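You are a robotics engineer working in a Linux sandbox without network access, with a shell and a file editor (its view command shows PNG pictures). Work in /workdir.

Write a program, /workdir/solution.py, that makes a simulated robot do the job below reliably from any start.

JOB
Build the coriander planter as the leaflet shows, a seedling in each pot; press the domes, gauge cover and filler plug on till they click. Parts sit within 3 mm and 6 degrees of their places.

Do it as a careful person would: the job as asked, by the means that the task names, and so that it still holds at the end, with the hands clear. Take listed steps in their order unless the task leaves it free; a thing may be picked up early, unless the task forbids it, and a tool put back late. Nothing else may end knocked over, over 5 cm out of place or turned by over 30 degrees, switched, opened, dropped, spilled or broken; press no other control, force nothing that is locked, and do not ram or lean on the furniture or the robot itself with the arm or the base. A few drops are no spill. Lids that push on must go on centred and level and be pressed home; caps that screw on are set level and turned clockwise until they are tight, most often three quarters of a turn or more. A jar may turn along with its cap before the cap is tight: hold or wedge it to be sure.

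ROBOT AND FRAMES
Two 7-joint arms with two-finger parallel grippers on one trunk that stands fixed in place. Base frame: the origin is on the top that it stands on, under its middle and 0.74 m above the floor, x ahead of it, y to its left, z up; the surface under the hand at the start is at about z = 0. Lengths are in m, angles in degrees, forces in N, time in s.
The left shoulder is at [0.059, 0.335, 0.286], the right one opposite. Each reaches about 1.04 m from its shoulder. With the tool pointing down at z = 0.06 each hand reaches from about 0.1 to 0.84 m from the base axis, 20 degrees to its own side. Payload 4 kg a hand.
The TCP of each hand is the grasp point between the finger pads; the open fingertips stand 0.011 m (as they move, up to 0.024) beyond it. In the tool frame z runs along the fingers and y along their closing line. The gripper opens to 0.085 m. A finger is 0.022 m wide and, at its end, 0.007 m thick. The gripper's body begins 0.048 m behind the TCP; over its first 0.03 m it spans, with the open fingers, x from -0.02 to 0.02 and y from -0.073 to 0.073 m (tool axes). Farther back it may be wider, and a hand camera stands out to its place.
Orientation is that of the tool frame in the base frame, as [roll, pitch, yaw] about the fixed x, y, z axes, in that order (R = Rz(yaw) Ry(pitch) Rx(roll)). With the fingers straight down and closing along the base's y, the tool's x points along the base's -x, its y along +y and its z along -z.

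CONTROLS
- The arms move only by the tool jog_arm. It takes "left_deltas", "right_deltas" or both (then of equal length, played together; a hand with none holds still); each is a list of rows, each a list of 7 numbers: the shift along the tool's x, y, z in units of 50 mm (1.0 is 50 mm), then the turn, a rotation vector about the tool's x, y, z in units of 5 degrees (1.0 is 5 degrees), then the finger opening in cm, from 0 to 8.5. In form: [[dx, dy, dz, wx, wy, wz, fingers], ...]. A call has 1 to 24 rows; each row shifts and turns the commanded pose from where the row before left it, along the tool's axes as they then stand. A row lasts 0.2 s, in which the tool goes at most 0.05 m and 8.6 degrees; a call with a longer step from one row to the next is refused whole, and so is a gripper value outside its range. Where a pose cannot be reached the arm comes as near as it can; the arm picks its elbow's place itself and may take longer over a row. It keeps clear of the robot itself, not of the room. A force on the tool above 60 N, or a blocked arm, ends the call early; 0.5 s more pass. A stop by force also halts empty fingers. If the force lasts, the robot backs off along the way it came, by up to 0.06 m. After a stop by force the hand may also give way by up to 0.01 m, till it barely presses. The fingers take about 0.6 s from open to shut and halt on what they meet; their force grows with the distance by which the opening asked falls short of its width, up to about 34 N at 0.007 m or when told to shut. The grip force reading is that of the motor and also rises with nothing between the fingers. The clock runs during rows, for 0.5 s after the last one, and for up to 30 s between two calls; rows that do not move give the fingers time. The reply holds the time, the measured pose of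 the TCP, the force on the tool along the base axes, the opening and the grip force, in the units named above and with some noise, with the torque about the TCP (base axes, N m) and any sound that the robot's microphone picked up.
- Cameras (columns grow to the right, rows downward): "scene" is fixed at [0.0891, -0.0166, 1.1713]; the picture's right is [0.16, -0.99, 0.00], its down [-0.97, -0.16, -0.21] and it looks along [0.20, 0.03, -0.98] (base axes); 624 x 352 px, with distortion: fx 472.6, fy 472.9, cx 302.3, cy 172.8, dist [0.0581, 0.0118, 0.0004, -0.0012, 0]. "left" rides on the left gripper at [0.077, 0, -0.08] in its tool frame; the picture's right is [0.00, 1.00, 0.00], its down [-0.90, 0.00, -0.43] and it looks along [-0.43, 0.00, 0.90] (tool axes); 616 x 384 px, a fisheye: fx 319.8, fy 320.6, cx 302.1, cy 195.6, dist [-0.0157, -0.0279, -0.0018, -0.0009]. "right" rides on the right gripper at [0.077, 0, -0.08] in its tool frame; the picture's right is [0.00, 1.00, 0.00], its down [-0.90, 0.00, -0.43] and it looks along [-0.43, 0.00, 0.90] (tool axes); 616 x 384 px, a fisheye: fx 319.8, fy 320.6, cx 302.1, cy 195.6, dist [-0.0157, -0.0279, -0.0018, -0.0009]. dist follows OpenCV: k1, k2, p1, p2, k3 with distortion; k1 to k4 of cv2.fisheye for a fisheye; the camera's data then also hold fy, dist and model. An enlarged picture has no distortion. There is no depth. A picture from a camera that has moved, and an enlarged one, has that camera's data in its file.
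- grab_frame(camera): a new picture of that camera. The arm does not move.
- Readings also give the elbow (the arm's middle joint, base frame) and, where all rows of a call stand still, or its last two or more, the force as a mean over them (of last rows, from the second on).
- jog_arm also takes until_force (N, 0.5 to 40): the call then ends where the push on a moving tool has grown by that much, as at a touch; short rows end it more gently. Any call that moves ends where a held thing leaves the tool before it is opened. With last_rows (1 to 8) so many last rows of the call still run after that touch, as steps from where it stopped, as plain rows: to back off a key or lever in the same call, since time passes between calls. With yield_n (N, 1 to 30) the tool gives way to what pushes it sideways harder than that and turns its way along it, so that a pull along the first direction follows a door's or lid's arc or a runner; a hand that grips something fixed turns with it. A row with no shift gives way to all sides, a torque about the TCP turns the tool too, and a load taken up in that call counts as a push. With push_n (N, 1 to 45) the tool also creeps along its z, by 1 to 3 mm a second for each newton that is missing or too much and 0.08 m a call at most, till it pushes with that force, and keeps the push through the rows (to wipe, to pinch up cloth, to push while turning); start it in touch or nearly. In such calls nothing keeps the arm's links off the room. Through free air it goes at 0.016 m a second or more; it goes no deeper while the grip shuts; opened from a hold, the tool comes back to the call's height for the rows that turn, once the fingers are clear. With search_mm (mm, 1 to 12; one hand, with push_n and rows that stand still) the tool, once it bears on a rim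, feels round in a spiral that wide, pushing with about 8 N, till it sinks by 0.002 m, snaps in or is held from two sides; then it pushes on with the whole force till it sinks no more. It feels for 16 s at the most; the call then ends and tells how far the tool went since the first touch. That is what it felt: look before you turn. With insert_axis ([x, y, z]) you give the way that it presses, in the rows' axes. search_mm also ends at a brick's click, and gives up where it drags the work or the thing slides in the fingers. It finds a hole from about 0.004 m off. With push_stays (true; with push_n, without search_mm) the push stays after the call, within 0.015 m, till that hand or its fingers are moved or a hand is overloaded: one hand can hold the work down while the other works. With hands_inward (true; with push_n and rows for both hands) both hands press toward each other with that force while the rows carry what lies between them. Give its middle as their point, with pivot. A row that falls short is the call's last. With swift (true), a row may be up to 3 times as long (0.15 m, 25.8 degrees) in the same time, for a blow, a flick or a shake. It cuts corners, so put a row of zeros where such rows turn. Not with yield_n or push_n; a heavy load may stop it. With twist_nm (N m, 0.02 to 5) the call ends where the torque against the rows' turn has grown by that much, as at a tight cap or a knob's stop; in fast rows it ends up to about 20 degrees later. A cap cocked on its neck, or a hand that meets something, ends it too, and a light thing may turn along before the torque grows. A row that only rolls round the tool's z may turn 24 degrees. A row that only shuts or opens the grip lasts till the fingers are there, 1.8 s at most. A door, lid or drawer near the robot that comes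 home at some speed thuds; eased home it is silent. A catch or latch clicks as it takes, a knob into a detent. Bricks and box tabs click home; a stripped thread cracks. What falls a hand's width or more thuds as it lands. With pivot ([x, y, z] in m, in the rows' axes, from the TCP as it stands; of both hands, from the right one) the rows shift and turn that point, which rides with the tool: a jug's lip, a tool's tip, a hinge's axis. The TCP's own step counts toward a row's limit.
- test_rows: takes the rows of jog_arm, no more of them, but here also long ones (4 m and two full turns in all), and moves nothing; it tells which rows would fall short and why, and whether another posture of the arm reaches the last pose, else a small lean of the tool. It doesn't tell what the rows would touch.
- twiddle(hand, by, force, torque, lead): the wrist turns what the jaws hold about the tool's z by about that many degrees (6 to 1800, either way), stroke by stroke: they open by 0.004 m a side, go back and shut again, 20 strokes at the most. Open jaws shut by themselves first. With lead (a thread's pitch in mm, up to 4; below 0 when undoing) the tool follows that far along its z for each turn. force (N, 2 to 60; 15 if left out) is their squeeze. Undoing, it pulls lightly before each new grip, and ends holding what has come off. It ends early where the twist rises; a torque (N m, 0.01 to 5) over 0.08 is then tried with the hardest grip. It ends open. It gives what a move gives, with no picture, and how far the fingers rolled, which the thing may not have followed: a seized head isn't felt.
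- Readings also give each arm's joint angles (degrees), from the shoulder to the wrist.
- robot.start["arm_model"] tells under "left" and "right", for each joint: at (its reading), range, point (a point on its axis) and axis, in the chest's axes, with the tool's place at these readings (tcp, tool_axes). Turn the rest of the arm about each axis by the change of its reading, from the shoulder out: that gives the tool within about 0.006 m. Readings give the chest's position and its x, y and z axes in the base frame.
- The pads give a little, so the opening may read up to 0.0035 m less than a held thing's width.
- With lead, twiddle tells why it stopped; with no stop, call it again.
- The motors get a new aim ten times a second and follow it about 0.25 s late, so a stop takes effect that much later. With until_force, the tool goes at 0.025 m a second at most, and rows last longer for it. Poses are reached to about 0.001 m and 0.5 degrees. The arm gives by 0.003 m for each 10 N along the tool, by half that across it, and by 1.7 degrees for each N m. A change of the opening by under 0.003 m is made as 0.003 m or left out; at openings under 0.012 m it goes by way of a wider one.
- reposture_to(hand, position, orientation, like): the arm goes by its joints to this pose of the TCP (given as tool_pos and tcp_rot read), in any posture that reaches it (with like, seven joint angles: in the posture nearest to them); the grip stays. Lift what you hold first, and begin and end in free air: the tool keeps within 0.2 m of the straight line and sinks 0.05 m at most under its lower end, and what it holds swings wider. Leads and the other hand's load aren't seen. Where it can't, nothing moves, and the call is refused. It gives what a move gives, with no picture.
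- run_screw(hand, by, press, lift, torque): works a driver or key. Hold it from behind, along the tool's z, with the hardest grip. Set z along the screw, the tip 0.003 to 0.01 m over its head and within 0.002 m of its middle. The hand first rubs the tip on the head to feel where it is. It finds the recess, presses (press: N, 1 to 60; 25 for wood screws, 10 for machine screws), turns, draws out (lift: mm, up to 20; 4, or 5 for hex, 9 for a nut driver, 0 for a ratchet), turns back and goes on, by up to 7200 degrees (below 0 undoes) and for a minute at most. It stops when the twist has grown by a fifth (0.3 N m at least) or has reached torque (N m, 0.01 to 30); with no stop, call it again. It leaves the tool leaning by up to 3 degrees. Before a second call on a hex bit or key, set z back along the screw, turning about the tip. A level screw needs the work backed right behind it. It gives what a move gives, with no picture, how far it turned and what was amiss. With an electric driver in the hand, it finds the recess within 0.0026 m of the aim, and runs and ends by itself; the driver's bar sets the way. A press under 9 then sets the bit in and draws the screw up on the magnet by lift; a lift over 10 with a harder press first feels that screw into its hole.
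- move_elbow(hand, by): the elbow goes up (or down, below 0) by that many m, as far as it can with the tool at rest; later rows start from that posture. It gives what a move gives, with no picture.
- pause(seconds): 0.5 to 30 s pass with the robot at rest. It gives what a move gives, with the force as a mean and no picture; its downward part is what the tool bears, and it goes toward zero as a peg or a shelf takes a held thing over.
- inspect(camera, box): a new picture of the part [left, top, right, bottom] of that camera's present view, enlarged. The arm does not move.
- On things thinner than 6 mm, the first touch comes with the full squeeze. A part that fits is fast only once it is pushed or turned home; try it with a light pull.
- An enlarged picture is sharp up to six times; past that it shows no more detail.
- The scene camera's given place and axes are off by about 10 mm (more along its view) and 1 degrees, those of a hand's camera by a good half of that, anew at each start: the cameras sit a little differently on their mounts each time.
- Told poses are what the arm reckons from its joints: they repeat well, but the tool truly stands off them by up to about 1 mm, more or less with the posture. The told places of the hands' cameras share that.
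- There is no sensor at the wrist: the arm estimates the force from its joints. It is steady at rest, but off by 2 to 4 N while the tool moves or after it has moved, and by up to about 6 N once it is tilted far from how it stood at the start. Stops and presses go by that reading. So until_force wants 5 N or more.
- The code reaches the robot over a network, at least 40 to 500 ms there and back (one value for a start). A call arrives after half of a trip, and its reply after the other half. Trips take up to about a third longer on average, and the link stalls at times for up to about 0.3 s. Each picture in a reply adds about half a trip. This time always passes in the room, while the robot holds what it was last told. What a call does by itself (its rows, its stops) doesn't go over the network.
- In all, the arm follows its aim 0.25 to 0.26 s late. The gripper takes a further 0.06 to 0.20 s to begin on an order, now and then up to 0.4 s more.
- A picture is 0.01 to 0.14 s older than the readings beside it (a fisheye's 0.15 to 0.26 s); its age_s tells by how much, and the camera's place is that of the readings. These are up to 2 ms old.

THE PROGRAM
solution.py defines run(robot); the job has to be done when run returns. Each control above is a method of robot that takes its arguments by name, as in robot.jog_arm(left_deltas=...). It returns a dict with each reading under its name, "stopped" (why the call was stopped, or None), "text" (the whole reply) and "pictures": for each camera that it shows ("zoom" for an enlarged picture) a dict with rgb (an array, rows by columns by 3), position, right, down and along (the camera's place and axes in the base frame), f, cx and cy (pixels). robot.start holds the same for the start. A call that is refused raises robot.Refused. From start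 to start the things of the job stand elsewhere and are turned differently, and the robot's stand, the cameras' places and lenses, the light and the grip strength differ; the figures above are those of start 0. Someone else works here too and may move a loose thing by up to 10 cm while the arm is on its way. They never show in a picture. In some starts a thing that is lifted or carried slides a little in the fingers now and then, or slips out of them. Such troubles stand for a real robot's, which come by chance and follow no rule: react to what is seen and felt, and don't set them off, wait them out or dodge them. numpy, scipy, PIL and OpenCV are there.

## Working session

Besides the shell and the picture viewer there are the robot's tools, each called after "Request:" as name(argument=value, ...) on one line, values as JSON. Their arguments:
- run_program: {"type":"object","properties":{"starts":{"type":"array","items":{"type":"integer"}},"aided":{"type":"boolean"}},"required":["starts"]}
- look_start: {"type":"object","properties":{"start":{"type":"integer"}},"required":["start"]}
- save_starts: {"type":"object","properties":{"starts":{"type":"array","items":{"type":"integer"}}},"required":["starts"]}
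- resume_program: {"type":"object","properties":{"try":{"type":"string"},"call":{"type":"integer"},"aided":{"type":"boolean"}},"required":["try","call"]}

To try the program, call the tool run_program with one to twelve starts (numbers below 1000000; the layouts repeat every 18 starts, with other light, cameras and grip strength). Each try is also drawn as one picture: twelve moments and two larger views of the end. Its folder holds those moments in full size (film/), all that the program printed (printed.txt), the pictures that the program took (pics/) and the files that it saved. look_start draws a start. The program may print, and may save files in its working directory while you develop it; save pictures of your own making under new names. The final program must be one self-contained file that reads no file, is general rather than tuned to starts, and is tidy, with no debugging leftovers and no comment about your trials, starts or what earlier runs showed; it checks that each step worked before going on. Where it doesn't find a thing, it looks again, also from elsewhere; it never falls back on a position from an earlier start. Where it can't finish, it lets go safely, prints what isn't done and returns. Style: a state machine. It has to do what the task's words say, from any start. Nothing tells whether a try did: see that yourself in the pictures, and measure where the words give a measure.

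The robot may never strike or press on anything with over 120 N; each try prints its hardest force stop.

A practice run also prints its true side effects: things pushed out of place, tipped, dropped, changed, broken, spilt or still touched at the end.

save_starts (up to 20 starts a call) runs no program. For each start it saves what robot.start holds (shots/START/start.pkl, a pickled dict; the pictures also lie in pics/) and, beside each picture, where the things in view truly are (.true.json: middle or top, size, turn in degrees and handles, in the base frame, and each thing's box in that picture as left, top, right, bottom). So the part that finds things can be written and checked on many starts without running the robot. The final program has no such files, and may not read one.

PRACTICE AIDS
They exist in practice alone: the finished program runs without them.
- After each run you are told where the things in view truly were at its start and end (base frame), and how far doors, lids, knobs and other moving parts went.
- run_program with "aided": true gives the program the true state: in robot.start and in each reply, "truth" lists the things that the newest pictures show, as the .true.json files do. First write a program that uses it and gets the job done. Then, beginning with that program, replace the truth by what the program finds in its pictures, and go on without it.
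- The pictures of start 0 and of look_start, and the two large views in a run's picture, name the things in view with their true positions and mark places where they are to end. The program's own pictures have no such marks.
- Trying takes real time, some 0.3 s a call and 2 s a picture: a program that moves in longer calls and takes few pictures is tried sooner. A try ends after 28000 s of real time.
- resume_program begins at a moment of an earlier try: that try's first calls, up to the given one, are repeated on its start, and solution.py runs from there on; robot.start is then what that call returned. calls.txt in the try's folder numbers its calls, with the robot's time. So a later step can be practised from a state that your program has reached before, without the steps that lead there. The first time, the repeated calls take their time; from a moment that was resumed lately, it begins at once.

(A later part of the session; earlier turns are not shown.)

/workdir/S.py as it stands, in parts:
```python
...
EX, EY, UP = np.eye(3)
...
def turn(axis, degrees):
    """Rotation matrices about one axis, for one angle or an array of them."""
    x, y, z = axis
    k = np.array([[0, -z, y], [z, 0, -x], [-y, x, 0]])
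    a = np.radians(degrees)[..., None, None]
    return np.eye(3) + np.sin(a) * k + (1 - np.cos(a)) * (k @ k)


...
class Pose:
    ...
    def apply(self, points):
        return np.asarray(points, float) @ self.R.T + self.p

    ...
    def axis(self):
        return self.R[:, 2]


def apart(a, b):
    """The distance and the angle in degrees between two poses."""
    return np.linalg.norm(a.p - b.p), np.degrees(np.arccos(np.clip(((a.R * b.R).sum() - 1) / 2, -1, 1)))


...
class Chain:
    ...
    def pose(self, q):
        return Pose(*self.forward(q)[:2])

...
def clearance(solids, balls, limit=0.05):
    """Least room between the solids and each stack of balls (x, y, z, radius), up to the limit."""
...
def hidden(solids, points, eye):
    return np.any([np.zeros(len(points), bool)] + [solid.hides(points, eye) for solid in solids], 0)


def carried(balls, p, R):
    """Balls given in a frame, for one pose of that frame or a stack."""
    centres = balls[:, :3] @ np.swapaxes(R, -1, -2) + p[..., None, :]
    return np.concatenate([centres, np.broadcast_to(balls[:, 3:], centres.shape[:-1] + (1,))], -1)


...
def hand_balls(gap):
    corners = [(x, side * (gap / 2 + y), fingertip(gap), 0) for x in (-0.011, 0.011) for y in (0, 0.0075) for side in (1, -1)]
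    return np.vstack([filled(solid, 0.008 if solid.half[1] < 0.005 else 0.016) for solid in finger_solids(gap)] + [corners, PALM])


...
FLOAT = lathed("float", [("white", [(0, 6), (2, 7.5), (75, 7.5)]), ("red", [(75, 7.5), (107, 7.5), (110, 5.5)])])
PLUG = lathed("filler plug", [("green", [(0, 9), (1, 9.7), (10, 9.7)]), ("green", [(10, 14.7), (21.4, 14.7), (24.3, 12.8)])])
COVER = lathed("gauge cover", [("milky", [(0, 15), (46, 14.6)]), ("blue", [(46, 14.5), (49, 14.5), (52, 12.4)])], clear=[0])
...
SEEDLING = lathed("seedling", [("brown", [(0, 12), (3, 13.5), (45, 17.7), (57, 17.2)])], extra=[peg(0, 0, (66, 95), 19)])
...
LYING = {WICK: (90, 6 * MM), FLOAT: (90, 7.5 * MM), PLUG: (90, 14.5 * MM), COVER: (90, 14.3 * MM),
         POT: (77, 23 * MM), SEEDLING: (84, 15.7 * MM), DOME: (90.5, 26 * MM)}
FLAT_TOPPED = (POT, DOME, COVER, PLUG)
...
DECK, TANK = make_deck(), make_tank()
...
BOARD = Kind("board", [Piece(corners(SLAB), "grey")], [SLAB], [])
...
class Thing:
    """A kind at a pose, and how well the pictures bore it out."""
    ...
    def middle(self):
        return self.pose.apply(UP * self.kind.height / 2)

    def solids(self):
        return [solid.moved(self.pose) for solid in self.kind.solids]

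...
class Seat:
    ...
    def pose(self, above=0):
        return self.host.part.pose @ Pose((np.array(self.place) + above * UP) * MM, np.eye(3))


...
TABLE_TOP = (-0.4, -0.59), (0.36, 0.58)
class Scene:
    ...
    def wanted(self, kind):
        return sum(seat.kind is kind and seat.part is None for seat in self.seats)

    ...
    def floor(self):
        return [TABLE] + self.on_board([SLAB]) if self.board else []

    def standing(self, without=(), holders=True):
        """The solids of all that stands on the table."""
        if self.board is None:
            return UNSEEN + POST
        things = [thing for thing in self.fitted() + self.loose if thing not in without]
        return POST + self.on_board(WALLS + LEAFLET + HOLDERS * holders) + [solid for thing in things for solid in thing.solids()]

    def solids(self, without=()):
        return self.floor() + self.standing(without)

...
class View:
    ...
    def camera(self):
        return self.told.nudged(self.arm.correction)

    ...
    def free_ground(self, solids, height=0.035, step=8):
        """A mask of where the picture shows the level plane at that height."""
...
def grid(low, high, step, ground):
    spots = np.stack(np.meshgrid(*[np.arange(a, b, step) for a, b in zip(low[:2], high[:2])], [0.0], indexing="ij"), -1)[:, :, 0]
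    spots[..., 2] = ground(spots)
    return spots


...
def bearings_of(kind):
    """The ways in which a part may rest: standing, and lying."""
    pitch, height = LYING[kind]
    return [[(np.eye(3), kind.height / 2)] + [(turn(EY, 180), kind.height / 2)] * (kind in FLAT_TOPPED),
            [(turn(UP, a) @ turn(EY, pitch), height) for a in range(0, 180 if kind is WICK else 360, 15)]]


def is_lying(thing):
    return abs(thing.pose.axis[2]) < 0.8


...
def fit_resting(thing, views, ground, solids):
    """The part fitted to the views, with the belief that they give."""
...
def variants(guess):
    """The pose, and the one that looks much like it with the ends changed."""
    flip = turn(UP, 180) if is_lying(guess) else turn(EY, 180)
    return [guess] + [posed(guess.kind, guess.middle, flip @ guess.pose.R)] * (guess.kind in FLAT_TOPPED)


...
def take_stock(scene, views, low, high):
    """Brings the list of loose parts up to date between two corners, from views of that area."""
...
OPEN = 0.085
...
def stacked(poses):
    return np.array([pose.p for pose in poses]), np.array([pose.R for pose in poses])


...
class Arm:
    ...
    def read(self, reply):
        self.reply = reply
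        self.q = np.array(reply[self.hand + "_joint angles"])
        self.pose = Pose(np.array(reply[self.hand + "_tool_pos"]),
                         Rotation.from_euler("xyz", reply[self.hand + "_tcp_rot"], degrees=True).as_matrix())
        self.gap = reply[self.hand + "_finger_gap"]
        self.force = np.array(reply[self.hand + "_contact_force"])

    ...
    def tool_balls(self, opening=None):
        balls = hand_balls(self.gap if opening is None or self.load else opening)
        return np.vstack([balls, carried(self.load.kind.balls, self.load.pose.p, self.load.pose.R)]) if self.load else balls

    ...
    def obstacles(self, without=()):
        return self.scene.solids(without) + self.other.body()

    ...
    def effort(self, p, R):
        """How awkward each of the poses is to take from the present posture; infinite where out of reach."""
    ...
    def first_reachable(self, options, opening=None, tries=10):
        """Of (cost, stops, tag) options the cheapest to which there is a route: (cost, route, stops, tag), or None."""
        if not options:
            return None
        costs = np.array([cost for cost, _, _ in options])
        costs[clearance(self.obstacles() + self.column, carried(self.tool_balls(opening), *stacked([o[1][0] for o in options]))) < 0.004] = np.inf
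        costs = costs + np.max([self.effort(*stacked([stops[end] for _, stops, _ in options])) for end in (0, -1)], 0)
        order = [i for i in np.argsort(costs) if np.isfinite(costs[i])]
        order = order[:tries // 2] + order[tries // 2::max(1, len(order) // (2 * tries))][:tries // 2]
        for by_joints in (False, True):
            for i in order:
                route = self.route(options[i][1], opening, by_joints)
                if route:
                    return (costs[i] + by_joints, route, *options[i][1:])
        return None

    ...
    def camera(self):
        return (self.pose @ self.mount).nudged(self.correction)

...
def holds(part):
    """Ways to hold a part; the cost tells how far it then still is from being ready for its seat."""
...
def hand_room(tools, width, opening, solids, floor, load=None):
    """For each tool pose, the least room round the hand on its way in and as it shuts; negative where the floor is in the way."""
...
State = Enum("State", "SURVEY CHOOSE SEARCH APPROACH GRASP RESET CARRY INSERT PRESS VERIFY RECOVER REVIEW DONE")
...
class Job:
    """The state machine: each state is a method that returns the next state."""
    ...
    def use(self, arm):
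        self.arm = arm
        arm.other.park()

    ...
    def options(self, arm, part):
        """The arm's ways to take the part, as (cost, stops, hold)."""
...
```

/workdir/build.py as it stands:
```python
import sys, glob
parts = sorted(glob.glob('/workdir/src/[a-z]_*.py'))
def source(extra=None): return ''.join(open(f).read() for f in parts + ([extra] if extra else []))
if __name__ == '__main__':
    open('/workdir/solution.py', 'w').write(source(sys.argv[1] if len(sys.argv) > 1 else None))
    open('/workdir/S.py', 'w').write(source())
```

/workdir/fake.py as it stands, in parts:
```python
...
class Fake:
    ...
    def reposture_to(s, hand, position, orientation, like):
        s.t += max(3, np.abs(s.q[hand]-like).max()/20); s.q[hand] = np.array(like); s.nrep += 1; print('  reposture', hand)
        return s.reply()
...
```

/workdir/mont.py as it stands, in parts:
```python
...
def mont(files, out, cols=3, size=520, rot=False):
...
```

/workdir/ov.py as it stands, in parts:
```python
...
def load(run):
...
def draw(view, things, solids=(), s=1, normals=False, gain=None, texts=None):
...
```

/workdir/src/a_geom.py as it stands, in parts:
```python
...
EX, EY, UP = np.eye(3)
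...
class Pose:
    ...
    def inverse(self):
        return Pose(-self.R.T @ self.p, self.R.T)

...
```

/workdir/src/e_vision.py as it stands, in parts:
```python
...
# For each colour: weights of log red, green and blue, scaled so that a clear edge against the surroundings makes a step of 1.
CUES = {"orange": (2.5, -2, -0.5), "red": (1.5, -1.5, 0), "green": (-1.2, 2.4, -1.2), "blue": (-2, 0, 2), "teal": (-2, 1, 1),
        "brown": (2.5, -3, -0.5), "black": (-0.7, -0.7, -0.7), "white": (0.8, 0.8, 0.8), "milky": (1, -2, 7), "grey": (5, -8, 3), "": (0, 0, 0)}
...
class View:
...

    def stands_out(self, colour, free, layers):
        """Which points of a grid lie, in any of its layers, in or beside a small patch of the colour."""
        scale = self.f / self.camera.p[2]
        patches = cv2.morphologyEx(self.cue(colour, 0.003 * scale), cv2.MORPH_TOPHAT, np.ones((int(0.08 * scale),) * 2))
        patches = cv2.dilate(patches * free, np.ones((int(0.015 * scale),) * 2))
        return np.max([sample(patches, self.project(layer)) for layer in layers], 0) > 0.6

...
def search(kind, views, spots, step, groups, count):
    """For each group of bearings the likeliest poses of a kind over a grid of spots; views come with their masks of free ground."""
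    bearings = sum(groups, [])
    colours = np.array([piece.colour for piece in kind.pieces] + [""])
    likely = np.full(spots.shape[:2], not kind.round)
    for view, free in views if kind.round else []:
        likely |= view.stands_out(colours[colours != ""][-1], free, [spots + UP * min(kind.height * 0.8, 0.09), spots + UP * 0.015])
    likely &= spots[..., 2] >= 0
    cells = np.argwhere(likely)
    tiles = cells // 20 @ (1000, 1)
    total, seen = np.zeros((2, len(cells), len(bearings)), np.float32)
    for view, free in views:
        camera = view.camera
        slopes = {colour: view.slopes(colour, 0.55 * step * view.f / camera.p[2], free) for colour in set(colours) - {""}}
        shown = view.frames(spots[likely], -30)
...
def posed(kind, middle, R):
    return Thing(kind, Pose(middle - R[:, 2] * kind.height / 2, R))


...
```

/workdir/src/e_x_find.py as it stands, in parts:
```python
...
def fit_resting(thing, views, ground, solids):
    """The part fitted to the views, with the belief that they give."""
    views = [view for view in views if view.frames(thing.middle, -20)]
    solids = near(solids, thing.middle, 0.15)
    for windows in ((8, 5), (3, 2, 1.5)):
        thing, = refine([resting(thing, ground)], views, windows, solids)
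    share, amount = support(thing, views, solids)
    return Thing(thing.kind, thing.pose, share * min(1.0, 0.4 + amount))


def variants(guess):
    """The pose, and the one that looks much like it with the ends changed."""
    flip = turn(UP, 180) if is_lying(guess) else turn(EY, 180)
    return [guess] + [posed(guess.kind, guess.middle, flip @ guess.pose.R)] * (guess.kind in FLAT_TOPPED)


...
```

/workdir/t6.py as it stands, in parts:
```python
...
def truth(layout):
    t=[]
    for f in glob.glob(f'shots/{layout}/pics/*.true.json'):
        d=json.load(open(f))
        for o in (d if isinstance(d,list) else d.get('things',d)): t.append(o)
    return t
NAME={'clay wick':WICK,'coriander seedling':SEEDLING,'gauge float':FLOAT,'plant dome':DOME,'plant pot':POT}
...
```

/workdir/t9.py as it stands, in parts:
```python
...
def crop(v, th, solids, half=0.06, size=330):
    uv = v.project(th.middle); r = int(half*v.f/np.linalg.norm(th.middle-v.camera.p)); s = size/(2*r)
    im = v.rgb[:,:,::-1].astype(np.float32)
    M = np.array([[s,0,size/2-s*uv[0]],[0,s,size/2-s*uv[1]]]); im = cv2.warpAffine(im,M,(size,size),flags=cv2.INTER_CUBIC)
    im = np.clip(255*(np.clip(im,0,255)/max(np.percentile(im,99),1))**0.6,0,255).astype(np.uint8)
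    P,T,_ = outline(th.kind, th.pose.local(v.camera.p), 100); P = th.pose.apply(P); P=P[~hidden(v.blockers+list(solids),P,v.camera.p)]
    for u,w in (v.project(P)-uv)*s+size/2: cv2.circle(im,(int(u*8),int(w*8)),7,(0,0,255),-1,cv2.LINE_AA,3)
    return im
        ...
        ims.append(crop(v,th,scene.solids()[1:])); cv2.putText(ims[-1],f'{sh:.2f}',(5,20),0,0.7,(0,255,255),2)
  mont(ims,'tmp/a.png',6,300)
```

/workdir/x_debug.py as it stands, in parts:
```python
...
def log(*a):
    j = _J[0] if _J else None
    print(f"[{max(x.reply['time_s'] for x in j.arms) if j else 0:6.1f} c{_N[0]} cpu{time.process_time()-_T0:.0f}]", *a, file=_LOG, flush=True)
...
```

Request:
run_program(starts=[25,21])

```text
start 25: the program ran to its end; ended at 0 s after 0 calls; force stops 0; side effects: none; picture: runs/010_start25/film.png
truly, at the start (base frame, m): planter deck middle [0.424, -0.056, 0.028], turned 87.0 degrees; clay wick middle [0.261, -0.323, 0.03], turned 64.0 degrees; plant pot middle [0.226, 0.23, 0.038], turned -150.0 degrees; coriander seedling middle [0.354, 0.321, 0.059], turned 3.0 degrees; clay wick middle [0.509, -0.402, 0.03], turned 17.0 degrees; plant pot middle [0.293, 0.153, 0.038], turned -2.0 degrees; coriander seedling middle [0.46, 0.324, 0.059], turned -172.0 degrees; clay wick middle [0.303, -0.52, 0.018], turned 56.0 degrees; plant pot middle [0.289, 0.33, 0.038], turned 3.0 degrees; coriander seedling middle [0.405, 0.166, 0.059], turned -87.0 degrees; clay wick middle [0.499, -0.26, 0.03], turned 39.0 degrees; plant pot middle [0.418, 0.24, 0.038], turned -10.0 degrees; coriander seedling middle [0.515, 0.24, 0.059], turned 89.0 degrees; gauge float middle [0.27, -0.47, 0.067], turned -90.0 degrees; plant dome middle [0.145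, -0.409, 0.026], turned 130.0 degrees; plant dome middle [0.318, -0.335, 0.051], turned -90.0 degrees
truly, at the end (base frame, m): planter deck middle [0.424, -0.056, 0.028], turned 87.0 degrees; clay wick middle [0.261, -0.323, 0.03], turned 64.0 degrees; plant pot middle [0.226, 0.23, 0.038], turned -150.0 degrees; coriander seedling middle [0.354, 0.321, 0.059], turned 3.0 degrees; clay wick middle [0.509, -0.402, 0.03], turned 17.0 degrees; plant pot middle [0.293, 0.153, 0.038], turned -2.0 degrees; coriander seedling middle [0.46, 0.324, 0.059], turned -172.0 degrees; clay wick middle [0.303, -0.52, 0.018], turned 56.0 degrees; plant pot middle [0.289, 0.33, 0.038], turned 3.0 degrees; coriander seedling middle [0.405, 0.166, 0.059], turned -87.0 degrees; clay wick middle [0.499, -0.26, 0.03], turned 39.0 degrees; plant pot middle [0.418, 0.24, 0.038], turned -10.0 degrees; coriander seedling middle [0.515, 0.24, 0.059], turned 89.0 degrees; gauge float middle [0.27, -0.47, 0.067], turned -90.0 degrees; plant dome middle [0.145, -0.409, 0.026], turned 130.0 degrees; plant dome middle [0.318, -0.335, 0.051], turned -90.0 degrees
~~~~~^^
  File "solution.py", line 1171, in park
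    self.go_to_any(self.parking())
    ~~~~~~~~~~~~~~^^^^^^^^^^^^^^^^
  File "solution.py", line 1157, in go_to_any
    best = self.first_reachable(options, opening)
  File "solution.py", line 1071, in first_reachable
    costs[clearance(self.obstacles() + self.column, carried(self.tool_balls(opening), *stacked([o[1][0] for o in options]))) < 0.004] = np.inf
    ~~~~~^^^^^^^^^^^^^^^^^^^^^^^^^^^^^^^^^^^^^^^^^^^^^^^^^^^^^^^^^^^^^^^^^^^^^^^^^^^^^^^^^^^^^^^^^^^^^^^^^^^^^^^^^^^^^^^^^^^^^^^^^^^^
OverflowError: cannot convert float infinity to integer

start 21: the program ran to its end; ended at 0 s after 0 calls; force stops 0; side effects: none; picture: runs/010_start21/film.png
truly, at the start (base frame, m): planter deck middle [0.455, 0.015, 0.028], turned -90.0 degrees; clay wick middle [0.385, -0.181, 0.03], turned 104.0 degrees; plant pot middle [0.312, 0.488, 0.023], turned 23.0 degrees; coriander seedling middle [0.175, 0.18, 0.047], turned -77.0 degrees; clay wick middle [0.173, -0.361, 0.018], turned 36.0 degrees; plant pot middle [0.278, 0.298, 0.038], turned 47.0 degrees; coriander seedling middle [0.459, 0.371, 0.059], turned -90.0 degrees; clay wick middle [0.356, -0.421, 0.018], turned -128.0 degrees; plant pot middle [0.391, 0.303, 0.038], turned -108.0 degrees; coriander seedling middle [0.129, 0.26, 0.018], turned -92.0 degrees; clay wick middle [0.377, -0.115, 0.03], turned 45.0 degrees; plant pot middle [0.484, 0.275, 0.038], turned -90.0 degrees; coriander seedling middle [0.592, 0.398, 0.018], turned -92.0 degrees; gauge float middle [0.27, -0.37, 0.067], turned -90.0 degrees; plant dome middle [0.447, -0.341, 0.038], turned 106.0 degrees; plant dome middle [0.174, -0.025, 0.035], turned 76.0 degrees
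truly, at the end (base frame, m): planter deck middle [0.455, 0.015, 0.028], turned -90.0 degrees; clay wick middle [0.385, -0.181, 0.03], turned 104.0 degrees; plant pot middle [0.312, 0.488, 0.023], turned 23.0 degrees; coriander seedling middle [0.175, 0.18, 0.047], turned -77.0 degrees; clay wick middle [0.173, -0.361, 0.018], turned 36.0 degrees; plant pot middle [0.278, 0.298, 0.038], turned 47.0 degrees; coriander seedling middle [0.459, 0.371, 0.059], turned -90.0 degrees; clay wick middle [0.356, -0.421, 0.018], turned -128.0 degrees; plant pot middle [0.391, 0.303, 0.038], turned -108.0 degrees; coriander seedling middle [0.129, 0.26, 0.018], turned -92.0 degrees; clay wick middle [0.377, -0.115, 0.03], turned 45.0 degrees; plant pot middle [0.484, 0.275, 0.038], turned -90.0 degrees; coriander seedling middle [0.592, 0.398, 0.018], turned -92.0 degrees; gauge float middle [0.27, -0.37, 0.067], turned -90.0 degrees; plant dome middle [0.447, -0.341, 0.038], turned 106.0 degrees; plant dome middle [0.174, -0.025, 0.035], turned 76.0 degrees
~~~~~^^
  File "solution.py", line 1171, in park
    self.go_to_any(self.parking())
    ~~~~~~~~~~~~~~^^^^^^^^^^^^^^^^
  File "solution.py", line 1157, in go_to_any
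    best = self.first_reachable(options, opening)
  File "solution.py", line 1071, in first_reachable
    costs[clearance(self.obstacles() + self.column, carried(self.tool_balls(opening), *stacked([o[1][0] for o in options]))) < 0.004] = np.inf
    ~~~~~^^^^^^^^^^^^^^^^^^^^^^^^^^^^^^^^^^^^^^^^^^^^^^^^^^^^^^^^^^^^^^^^^^^^^^^^^^^^^^^^^^^^^^^^^^^^^^^^^^^^^^^^^^^^^^^^^^^^^^^^^^^^
OverflowError: cannot convert float infinity to integer
```

```bash
cd /workdir && export OMP_NUM_THREADS=1 OPENBLAS_NUM_THREADS=1 && sed -i 's/costs = np.array(\[cost for cost, _, _ in options\])/costs = np.array([cost for cost, _, _ in options], float)/' src/f_arm.py && python3 build.py x_debug.py && grep -o '"name": "clay wick", "centre": [^]]*' shots/7/pics/*scene.true.json; cat > plan_test.py <<'EOF'
"""Planning-only test: kinematic robot, perfect vision, scene from a pickle."""
import sys, time, pickle, glob, numpy as np, S, fake
from S import *
KINDS={k.name:k for k in list(LYING)+[DECK]}
class FV:
    blockers=[]
    def frames(s,*a): return True
def scene_of(layout):
    import os
    f=f'scenes/{layout}.pkl'
    return pickle.load(open(f,'rb'))
def test(layout, verbose=False):
    d=scene_of(layout); robot=fake.Fake(layout); j=Job(robot); log=[]
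    S.take_stock=lambda *a:None; Arm.snap=lambda *a:FV()
    S.fit_resting=lambda t,*a:Thing(t.kind,t.pose,0.9); S.right_way_round=lambda t,*a:t
    S.refine=lambda gs,*a,**k:[Thing(g.thing.kind,g.thing.pose) for g in gs]; S.support=lambda *a:(0.9,1)
    if hasattr(S,'find_fixture'): S.find_fixture=lambda kind,*a: {BOARD:Thing(BOARD,Pose(*d['board'])),TANK:Thing(TANK,Pose(*d['fitted'][0])),DECK:[Thing(DECK,Pose(p,R)) for n,p,R,b in d['loose'] if n=='deck'][0]}[kind]
    survey=j.survey
    def sv():
        r=survey(); j.scene.loose=[Thing(KINDS[n],Pose(p,R),0.9) for n,p,R,b in d['loose']]; return r
    j.survey=sv
    jog=robot.jog_arm
    def jog2(**kw):
        r=jog(**kw)
        for a in j.arms:
            if robot.gap[a.hand]<0.009:
                P=a.chain.pose(robot.q[a.hand]); w=a.hold.width if a.load else min(holds(j.part),key=lambda h:apart(h.tool,P)[0]*500+apart(h.tool,P)[1]).width
                r[a.hand+'_finger_gap']=w
        r['text']='click'
        return r
    robot.jog_arm=jog2
    g=j.grasp
    def g2():
        r=g()
        if j.arm.load: log.append(f"{j.part.kind.name[:2]}{j.arm.hand[0].upper()}{'' if r is State.CARRY else '~'}{j.arm.hold.cost:.1f}")
        return r
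    j.grasp=g2
    def search():
        print('  missing', j.seat.kind.name); j.seat.part=Thing(j.seat.kind,j.seat.pose()); return State.CHOOSE
    j.search=search
    t=time.time(); j.run()
    print(f'layout {layout}: robot {robot.t:.0f}s calls {robot.n} rep {robot.nrep} cpu {time.time()-t:.0f}s setbacks {j.setbacks} |',' '.join(log), flush=True)
if __name__=='__main__':
    for l in sys.argv[1:]: test(int(l))
EOF
sed -i "s/; print('  reposture', hand)//" fake.py; mkdir -p scenes; cat > t11.py <<'EOF'
from t6 import *
for run in sys.argv[1:]:
    scene, arms, views, robot = load(run)
    cor, poses = pickle.load(open(f'tmp/{run}_cal.pkl','rb'))
    for h in arms: arms[h].correction = cor[h]
    b,t,d = [Thing(k,Pose((l[0]+r[0])/2,l[1])) for k,l,r in zip((BOARD,TANK,DECK),poses['left'],poses['right'])]
    t.pose = Pose(b.pose.p+(-0.07,0,0.012), turn(UP,-90))
    scene.board, scene.seats[0].part, scene.loose = b,t,[d]
    if len(views)>8: views = views[:4]+views[7:11]
    t0=time.time(); take_stock(scene, views, *[b.pose.apply((*c,0))[:2] for c in TABLE_TOP])
    L=int(run.split('start')[1])%18; T = truth(L); txt=[]
    for k in LYING:
        own=[th for th in scene.loose if th.kind is k]; txt.append(k.name.split()[-1][:4]+('!' if len(own)!=scene.wanted(k) else ''))
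        for th in own:
            ds=[np.linalg.norm((np.array(o['centre'])-(th.middle+(0.019*th.pose.axis if k is SEEDLING else 0)))) for o in T if NAME.get(o['name']) is k]
            txt.append(f"{th.belief*100:.0f}{'L' if is_lying(th) else 'U' if th.pose.axis[2]>0 else 'I'}"+('' if ds and min(ds)<0.005 else '?'))
    print(L, f'{time.time()-t0:.0f}s', ' '.join(txt), flush=True)
    pickle.dump(dict(board=(b.pose.p,b.pose.R),fitted=[(t.pose.p,t.pose.R)],loose=[(t.kind.name,t.pose.p,t.pose.R,t.belief) for t in scene.loose]),open(f'scenes/{L}.pkl','wb'))
    mont([draw(v,scene.loose[1:],[],texts=[f'{t.belief:.2f}' for t in scene.loose[1:]]) for v in views],f'tmp/{run}.png',4,500)
EOF
(python3 t11.py 008_start{0,1,2,3,4,5} 009_start{6,7} > tmp/a.txt 2>&1 &) ; python3 t11.py 009_start{8,9,11,12,14,15,16,17} > tmp/b.txt 2>&1; sleep 10; cat tmp/a.txt tmp/b.txt; python3 plan_test.py 7
```

```text
"name": "clay wick", "centre": [0.261, -0.323, 0.03
"name": "clay wick", "centre": [0.509, -0.402, 0.03
"name": "clay wick", "centre": [0.303, -0.52, 0.018
"name": "clay wick", "centre": [0.499, -0.26, 0.03
0 16s wick 95U 93U 91U 78U floa 63U plug 75U? cove 77L? pot! 93L 91U 90U seed 95U 95U 95U 79U dome 86L? 84L 77U? 76L
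1 15s wick 76U 73U 65U 50U floa! plug 74U? cove! pot 89U 88U 80U 67L seed 88U 85L 82U 81U dome! 76U? 74L? 73L
2 17s wick 96U 94U 93U 90U floa 73U plug 63U? cove 80L? pot 84U 81L 81U 76L seed 88U 87U 82U 80U dome 96L? 94L 82L? 67L
3 16s wick 92U 90U 89U 81U floa 73U plug 80U? cove! pot 91U 88U 86U 79L seed 90L 90L 85U 72U dome 86L 84L? 83L? 51L?
4 17s wick 84U 83U 79U 60U floa 69U plug 82I? cove! pot 91U 87U 84L 73U seed 92U 82L 80U 78U dome 95L? 93U 83U? 53L
5 18s wick 83U 71U 68L? 63U floa 63U plug 66U? cove 81L? pot 91U 90U 89L 50L? seed 91L 88U 85U 84U dome 89L? 84L 76L? 70L
6 18s wick 95U 94U 89U 77U floa 85U plug 78U? cove 47L? pot 92U 91U 89L 81U seed 93L 87U 87L 84L dome 95L 94L? 82L? 73L
7 18s wick 96U 92U 87U 87U floa 83U plug 78U? cove 83L? pot 92U 87U 84U 83U seed 95U 88U 77U 77U dome 92L? 89L? 89L 84U
8 16s wick 89U 85U 80U 67U floa 62U plug 76I? cove! pot! 80U 79U 76U seed 93U 93U 89U 80L dome 95L 91L? 72L? 55L
9 15s wick 89U 87U 83U 60U floa 76U plug 82U? cove 85L? pot 92L 92L 88U 62U seed! 93U 88U 87U dome 91L? 89L 63L? 58L
11 17s wick 94U 93U 88U 84U floa 69U plug 71U? cove 65L? pot! 89U 85U 74U seed! 91U 85U 62L dome 91L? 88L 77L 59L?
12 16s wick 95U 95U 85U 78U floa 74U plug 76U? cove 90L? pot 97U 96L 87U 84L seed 94U 94U 92L 71U dome 93L? 92L 88L? 78L
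14 17s wick 95U 94U 90U 89L floa 54U plug 68I? cove! pot 91U 88U 86L 78U seed 94U 92U 83U 76U dome! 95L? 93L 91L?
15 18s wick 93U 93U 89U 76U floa 82U plug 72L? cove! pot 93L 91U 89U 88U seed 96U 94L 90U 88U dome 94L? 91L? 86L 85U
16 17s wick 95U 94U 84U 65U floa 65U plug 66U? cove 65L? pot 71U 68U 68U 64L seed 84L 72U 69L 62U dome 93L? 87L? 81L 46L?
17 18s wick 95U 92U 77L 75U floa 68U plug 77U? cove 79L? pot 90U 89U 88U 88L seed 96U 96L 95U 89U dome 86L 84U? 78L 58L?
carry: the right arm finds no clear way
carry: the right arm finds no clear way
carry: the right arm finds no clear way
carry: the right arm finds no clear way
carry: the right arm finds no clear way
carry: the right arm finds no clear way
carry: the right arm finds no clear way
carry: the right arm finds no clear way
carry: the right arm finds no clear way
carry: the right arm finds no clear way
carry: the right arm finds no clear way
carry: the right arm finds no clear way
carry: the right arm finds no clear way
carry: the right arm finds no clear way
carry: the right arm finds no clear way
carry: the right arm finds no clear way
carry: the right arm finds no clear way
carry: the right arm finds no clear way
carry: the right arm finds no clear way
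carry: the right arm finds no clear way
carry: the right arm finds no clear way
carry: the right arm finds no clear way
carry: the right arm finds no clear way
carry: the right arm finds no clear way
carry: the right arm finds no clear way
carry: the right arm finds no clear way
carry: the right arm finds no clear way
carry: the right arm finds no clear way
carry: the right arm finds no clear way
carry: the right arm finds no clear way
Not fitted: filler plug, gauge cover, pot, pot, pot, pot, seedling, seedling, seedling, seedling, dome, dome, dome, dome
layout 7: robot 901s calls 467 rep 1 cpu 119s setbacks 30 | wiR0.0 wiR0.3 wiR0.1 wiL0.3 deL2.5 flR~2.0 flR0.0 fiR0.1 fiR0.0 fiR0.0 fiR0.0 fiR0.0 fiR0.0 fiR0.0 fiR0.0 fiR0.0 fiR0.0 fiR0.0 fiR0.0 fiR0.0 fiR0.0 fiR0.0 fiR0.0 fiR0.0 fiR0.0 fiR0.0 fiR0.0 fiR0.0 fiR0.0 fiR0.0 fiR0.0 fiR0.0 fiR0.0 fiR0.0 fiR0.0 fiR0.0 fiR0.0
```

```bash
cd /workdir && export OMP_NUM_THREADS=1 OPENBLAS_NUM_THREADS=1 && cat > t12.py <<'EOF'
from t9 import *
def setup2(run):
    scene, arms, views, robot = load(run)
    cor, poses = pickle.load(open(f'tmp/{run}_cal.pkl','rb'))
    for h in arms: arms[h].correction = cor[h]
    b,t,d = [Thing(k,Pose((l[0]+r[0])/2,l[1])) for k,l,r in zip((BOARD,TANK,DECK),poses['left'],poses['right'])]
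    t.pose = Pose(b.pose.p+(-0.07,0,0.012), turn(UP,-90))
    scene.board, scene.seats[0].part, scene.loose = b,t,[d]
    return scene, views
if __name__=='__main__':
  kind={k.name.split()[-1]:k for k in LYING}[sys.argv[1]]; ims=[]
  for run in sys.argv[2:]:
    scene, views = setup2(run)
    if len(views)>8: views = views[:4]+views[7:11]
    low,high=[scene.board.pose.apply((*c,0))[:2] for c in TABLE_TOP]
    taken=scene.standing(holders=False); masked = [(view, view.free_ground(taken)) for view in views]
    spots = grid(low, high, 0.005, scene.ground)
    spots[clearance(taken, np.dstack([spots + 0.014 * UP, np.full(spots.shape[:2], 0.005)])[:, :, None]) < 0, 2] = -1
    found=[fit_resting(one, views, scene.ground, scene.solids()) for guess in search(kind, masked, spots, 0.005, bearings_of(kind), 3) for one in variants(guess)]
    found.sort(key=lambda t:-t.belief)
    print(run,[(round(t.belief,2),t.middle.round(3).tolist(),round(t.pose.axis[2],1)) for t in found[:3]])
    for th in found[:2]:
        own=sorted([v for v in views if v.frames(th.middle,30) and not hidden(v.blockers,th.middle[None],v.camera.p)[0]],key=lambda v:np.linalg.norm(v.camera.p-th.middle))
        for v in (own*2)[:2]:
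            ims.append(crop(v,th,scene.solids(),half=0.05,size=240)); cv2.putText(ims[-1],f'{run[9:]} {th.belief:.2f}',(5,20),0,0.7,(0,255,255),2)
  mont(ims,'tmp/a.png',8,240)
EOF
python3 t12.py cover 008_start{1,3,4} 009_start{6,8,14,15,16}
```

```text
008_start1 [(np.float64(0.37), [0.247, -0.392, 0.038], np.float64(-1.0)), (np.float64(0.35), [0.211, -0.351, 0.028], np.float64(0.0)), (np.float64(0.35), [0.245, -0.391, 0.038], np.float64(1.0))]
008_start3 [(np.float64(0.37), [0.313, 0.106, 0.036], np.float64(0.2)), (np.float64(0.3), [0.279, -0.035, 0.03], np.float64(-0.1)), (np.float64(0.29), [0.285, -0.03, 0.042], np.float64(1.0))]
008_start4 [(np.float64(0.34), [0.297, 0.071, 0.031], np.float64(0.0)), (np.float64(0.32), [0.3, 0.071, 0.031], np.float64(0.0)), (np.float64(0.31), [0.312, 0.007, 0.032], np.float64(0.2))]
009_start6 [(np.float64(0.47), [0.37, -0.527, 0.015], np.float64(-0.0)), (np.float64(0.46), [0.327, -0.53, 0.016], np.float64(0.1)), (np.float64(0.4), [0.32, 0.009, 0.03], np.float64(-0.0))]
009_start8 [(np.float64(0.43), [0.265, 0.017, 0.032], np.float64(0.2)), (np.float64(0.42), [0.264, -0.056, 0.034], np.float64(0.2)), (np.float64(0.4), [0.264, -0.123, 0.032], np.float64(0.2))]
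009_start14 [(np.float64(0.48), [0.608, -0.211, 0.013], np.float64(-0.0)), (np.float64(0.47), [0.607, -0.217, 0.014], np.float64(0.1)), (np.float64(0.29), [0.284, 0.11, 0.042], np.float64(1.0))]
009_start15 [(np.float64(0.42), [0.374, -0.47, 0.025], np.float64(-0.0)), (np.float64(0.39), [0.32, 0.015, 0.029], np.float64(0.0)), (np.float64(0.38), [0.297, 0.073, 0.029], np.float64(0.1))]
009_start16 [(np.float64(0.65), [0.314, -0.224, 0.026], np.float64(0.0)), (np.float64(0.43), [0.314, -0.226, 0.026], np.float64(0.1)), (np.float64(0.39), [0.313, 0.108, 0.031], np.float64(0.3))]
```

View /workdir/tmp/a.png

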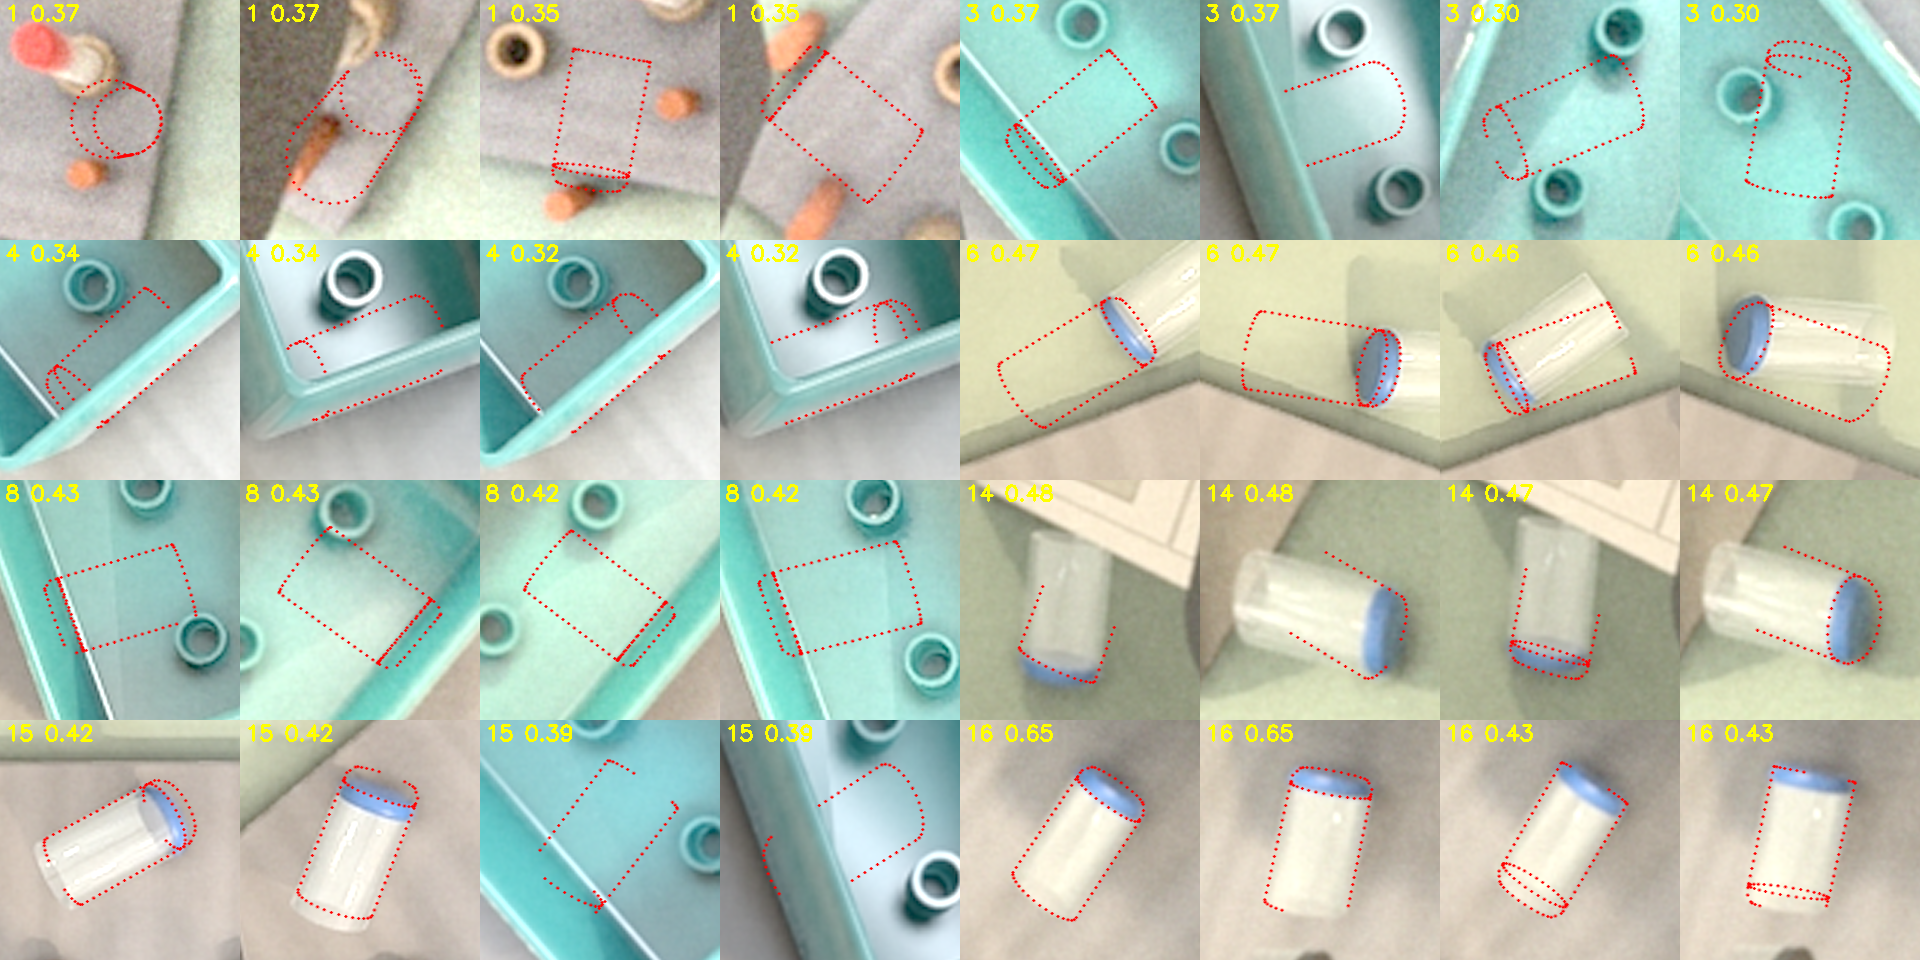

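```bash
cd /workdir && export OMP_NUM_THREADS=1 OPENBLAS_NUM_THREADS=1 && python3 - <<'EOF'
p='src/e_vision.py'; s=open(p).read()
s=s.replace('"blue": (-2, 0, 2)','"blue": (0, -2.4, 2.4)')
s=s.replace('''    def stands_out(self, colour, free, layers):
        """Which points of a grid lie, in any of its layers, in or beside a small patch of the colour."""''','''    def stands_out(self, colour, free, layers, reach):
        """Which points of a grid lie, in any of its layers, within reach of a small patch of the colour."""''')
s=s.replace("np.ones((int(0.015 * scale),) * 2))","np.ones((int(2 * reach * scale),) * 2))")
s=s.replace('''        likely |= view.stands_out(colours[colours != ""][-1], free, [spots + UP * min(kind.height * 0.8, 0.09), spots + UP * 0.015])''',
'''        layers = [spots + UP * min(kind.height * 0.8, 0.09), spots + UP * 0.015]
        likely |= view.stands_out(colours[colours != ""][-1], free, layers, 0.026 if kind in (COVER, FLOAT) else 0.008)''')
open(p,'w').write(s)
p='src/e_x_find.py'; s=open(p).read()
s=s.replace('''    return Thing(thing.kind, thing.pose, share * min(1.0, 0.4 + amount))''','''    usual = thing.pose.axis[2] > (0.8 if thing.kind is PLUG else -0.8)
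    return Thing(thing.kind, thing.pose, share * min(1.0, 0.4 + amount) * (1.0 if usual else 0.85))''')
s=s.replace('''    """The pose, and the one that looks much like it with the ends changed."""
    flip = turn(UP, 180) if is_lying(guess) else turn(EY, 180)
    return [guess] + [posed(guess.kind, guess.middle, flip @ guess.pose.R)] * (guess.kind in FLAT_TOPPED)''','''    """The pose, and those that look much like it."""
    flip = turn(UP, 180) if is_lying(guess) else turn(EY, 180)
    others = [flip @ guess.pose.R] * (guess.kind in FLAT_TOPPED) + [np.eye(3)] * (guess.kind is PLUG and is_lying(guess))
    return [guess] + [posed(guess.kind, guess.middle, R) for R in others]''')
open(p,'w').write(s)
EOF
python3 build.py x_debug.py; python3 t12.py cover 008_start{1,3,4} 009_start{6,8,14,15,16} | sed 's/np.float64//g'; cat > t13.py <<'EOF'
from plan_test import *
d=scene_of(7); j=Job(fake.Fake(7)); sc=j.scene
sc.board=Thing(BOARD,Pose(*d['board'])); sc.seats[0].part=Thing(TANK,Pose(*d['fitted'][0]))
sc.loose=[Thing(KINDS[n],Pose(p,R),0.9) for n,p,R,b in d['loose'] if n not in('deck','wick')]
for s in sc.seats[1:6]: s.part=Thing(s.kind,s.pose())
arm=j.arms[1]; j.use(arm)
fl=[t for t in sc.loose if t.kind is FLOAT][0]
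o=j.options(arm,fl); print(fl.middle, sorted([round(c,2) for c,_,_ in o])[:30])
o=[x for x in o if x[0]<2]
print(arm.effort(*stacked([x[1][0] for x in o])).round(1)); print(clearance(arm.obstacles(), carried(arm.tool_balls(OPEN), *stacked([x[1][0] for x in o]))).round(3))
sc.seats[6].part=Thing(FLOAT,sc.seats[6].pose())
pl=[t for t in sc.loose if t.kind is PLUG][0]; sc.loose.remove(pl)
h=holds(pl)[0]; arm.hold=h; arm.gap=h.width; arm.load=Thing(PLUG,h.tool.inverse()@pl.pose); print(arm.load.pose.p)
seat=sc.seats[7]
tools=[seat.pose()@Pose(np.zeros(3),turn(UP,y))@arm.load.pose.inverse() for y in range(0,360,15)]
print(hand_room(tools,h.width,h.width+0.008,sc.standing(),sc.floor()).round(4))
b=carried(hand_balls(h.width),tools[0].p,tools[0].R); print((b[:,2]-b[:,3]).min(), sc.seats[5].part.pose.p)
EOF
python3 t13.py
```

```text
008_start1 [((0.57), [0.423, -0.171, 0.028], (-0.0)), ((0.32), [0.205, -0.379, 0.028], (0.1)), ((0.32), [0.42, -0.171, 0.028], (-0.0))]
008_start3 [((0.42), [0.148, -0.247, 0.015], (-0.0)), ((0.31), [0.206, -0.289, 0.025], (-0.0)), ((0.3), [0.205, -0.264, 0.038], (1.0))]
008_start4 [((0.62), [0.517, -0.461, 0.026], (-0.0)), ((0.36), [0.517, -0.461, 0.025], (0.0)), ((0.31), [0.315, -0.484, 0.026], (-0.1))]
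009_start6 [((0.74), [0.327, -0.539, 0.014], (0.0)), ((0.47), [0.37, -0.527, 0.015], (-0.0)), ((0.42), [0.326, -0.539, 0.015], (-0.0))]
009_start8 [((0.79), [0.142, -0.587, 0.013], (-0.0)), ((0.34), [0.154, -0.591, 0.026], (-1.0)), ((0.33), [0.137, -0.586, 0.014], (-0.0))]
009_start14 [((0.69), [0.604, -0.216, 0.014], (0.0)), ((0.58), [0.601, -0.209, 0.016], (0.1)), ((0.31), [0.341, -0.39, 0.038], (1.0))]
009_start15 [((0.78), [0.379, -0.468, 0.025], (0.0)), ((0.43), [0.38, -0.467, 0.025], (0.1)), ((0.27), [0.389, -0.463, 0.038], (1.0))]
009_start16 [((0.65), [0.314, -0.224, 0.026], (0.0)), ((0.4), [0.314, -0.226, 0.026], (0.1)), ((0.29), [0.302, -0.376, 0.025], (-0.1))]
[ 0.26998583 -0.47003521  0.06673389] [np.float64(0.0), np.float64(0.0), np.float64(0.0), np.float64(0.0), np.float64(0.0), np.float64(0.0), np.float64(0.0), np.float64(0.0), np.float64(0.0), np.float64(0.0), np.float64(0.0), np.float64(0.0), np.float64(0.0), np.float64(0.0), np.float64(0.0), np.float64(0.0), np.float64(0.0), np.float64(0.0), np.float64(0.0), np.float64(0.0), np.float64(0.0), np.float64(0.0), np.float64(0.0), np.float64(0.0), np.float64(2.0), np.float64(2.0), np.float64(2.0), np.float64(2.0), np.float64(2.0), np.float64(2.0)]
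[2.3 2.3 2.2 2.2 2.1 2.  1.9 1.9 1.8 1.8 1.8 1.7 1.7 1.6 1.5 1.5 1.4 1.4
 1.4 1.3 1.3 1.3 1.4 2.3]
[0.05 0.05 0.05 0.05 0.05 0.05 0.05 0.05 0.05 0.05 0.05 0.05 0.05 0.05
 0.05 0.05 0.05 0.05 0.05 0.05 0.05 0.05 0.05 0.05]
[0.         0.         0.03575923]
[0.002 0.002 0.002 0.002 0.002 0.002 0.002 0.002 0.002 0.002 0.002 0.002
 0.002 0.002 0.002 0.002 0.002 0.002 0.002 0.002 0.002 0.002 0.002 0.002]
0.08581588220169886 [ 0.29041361 -0.08466933  0.07181588]
```

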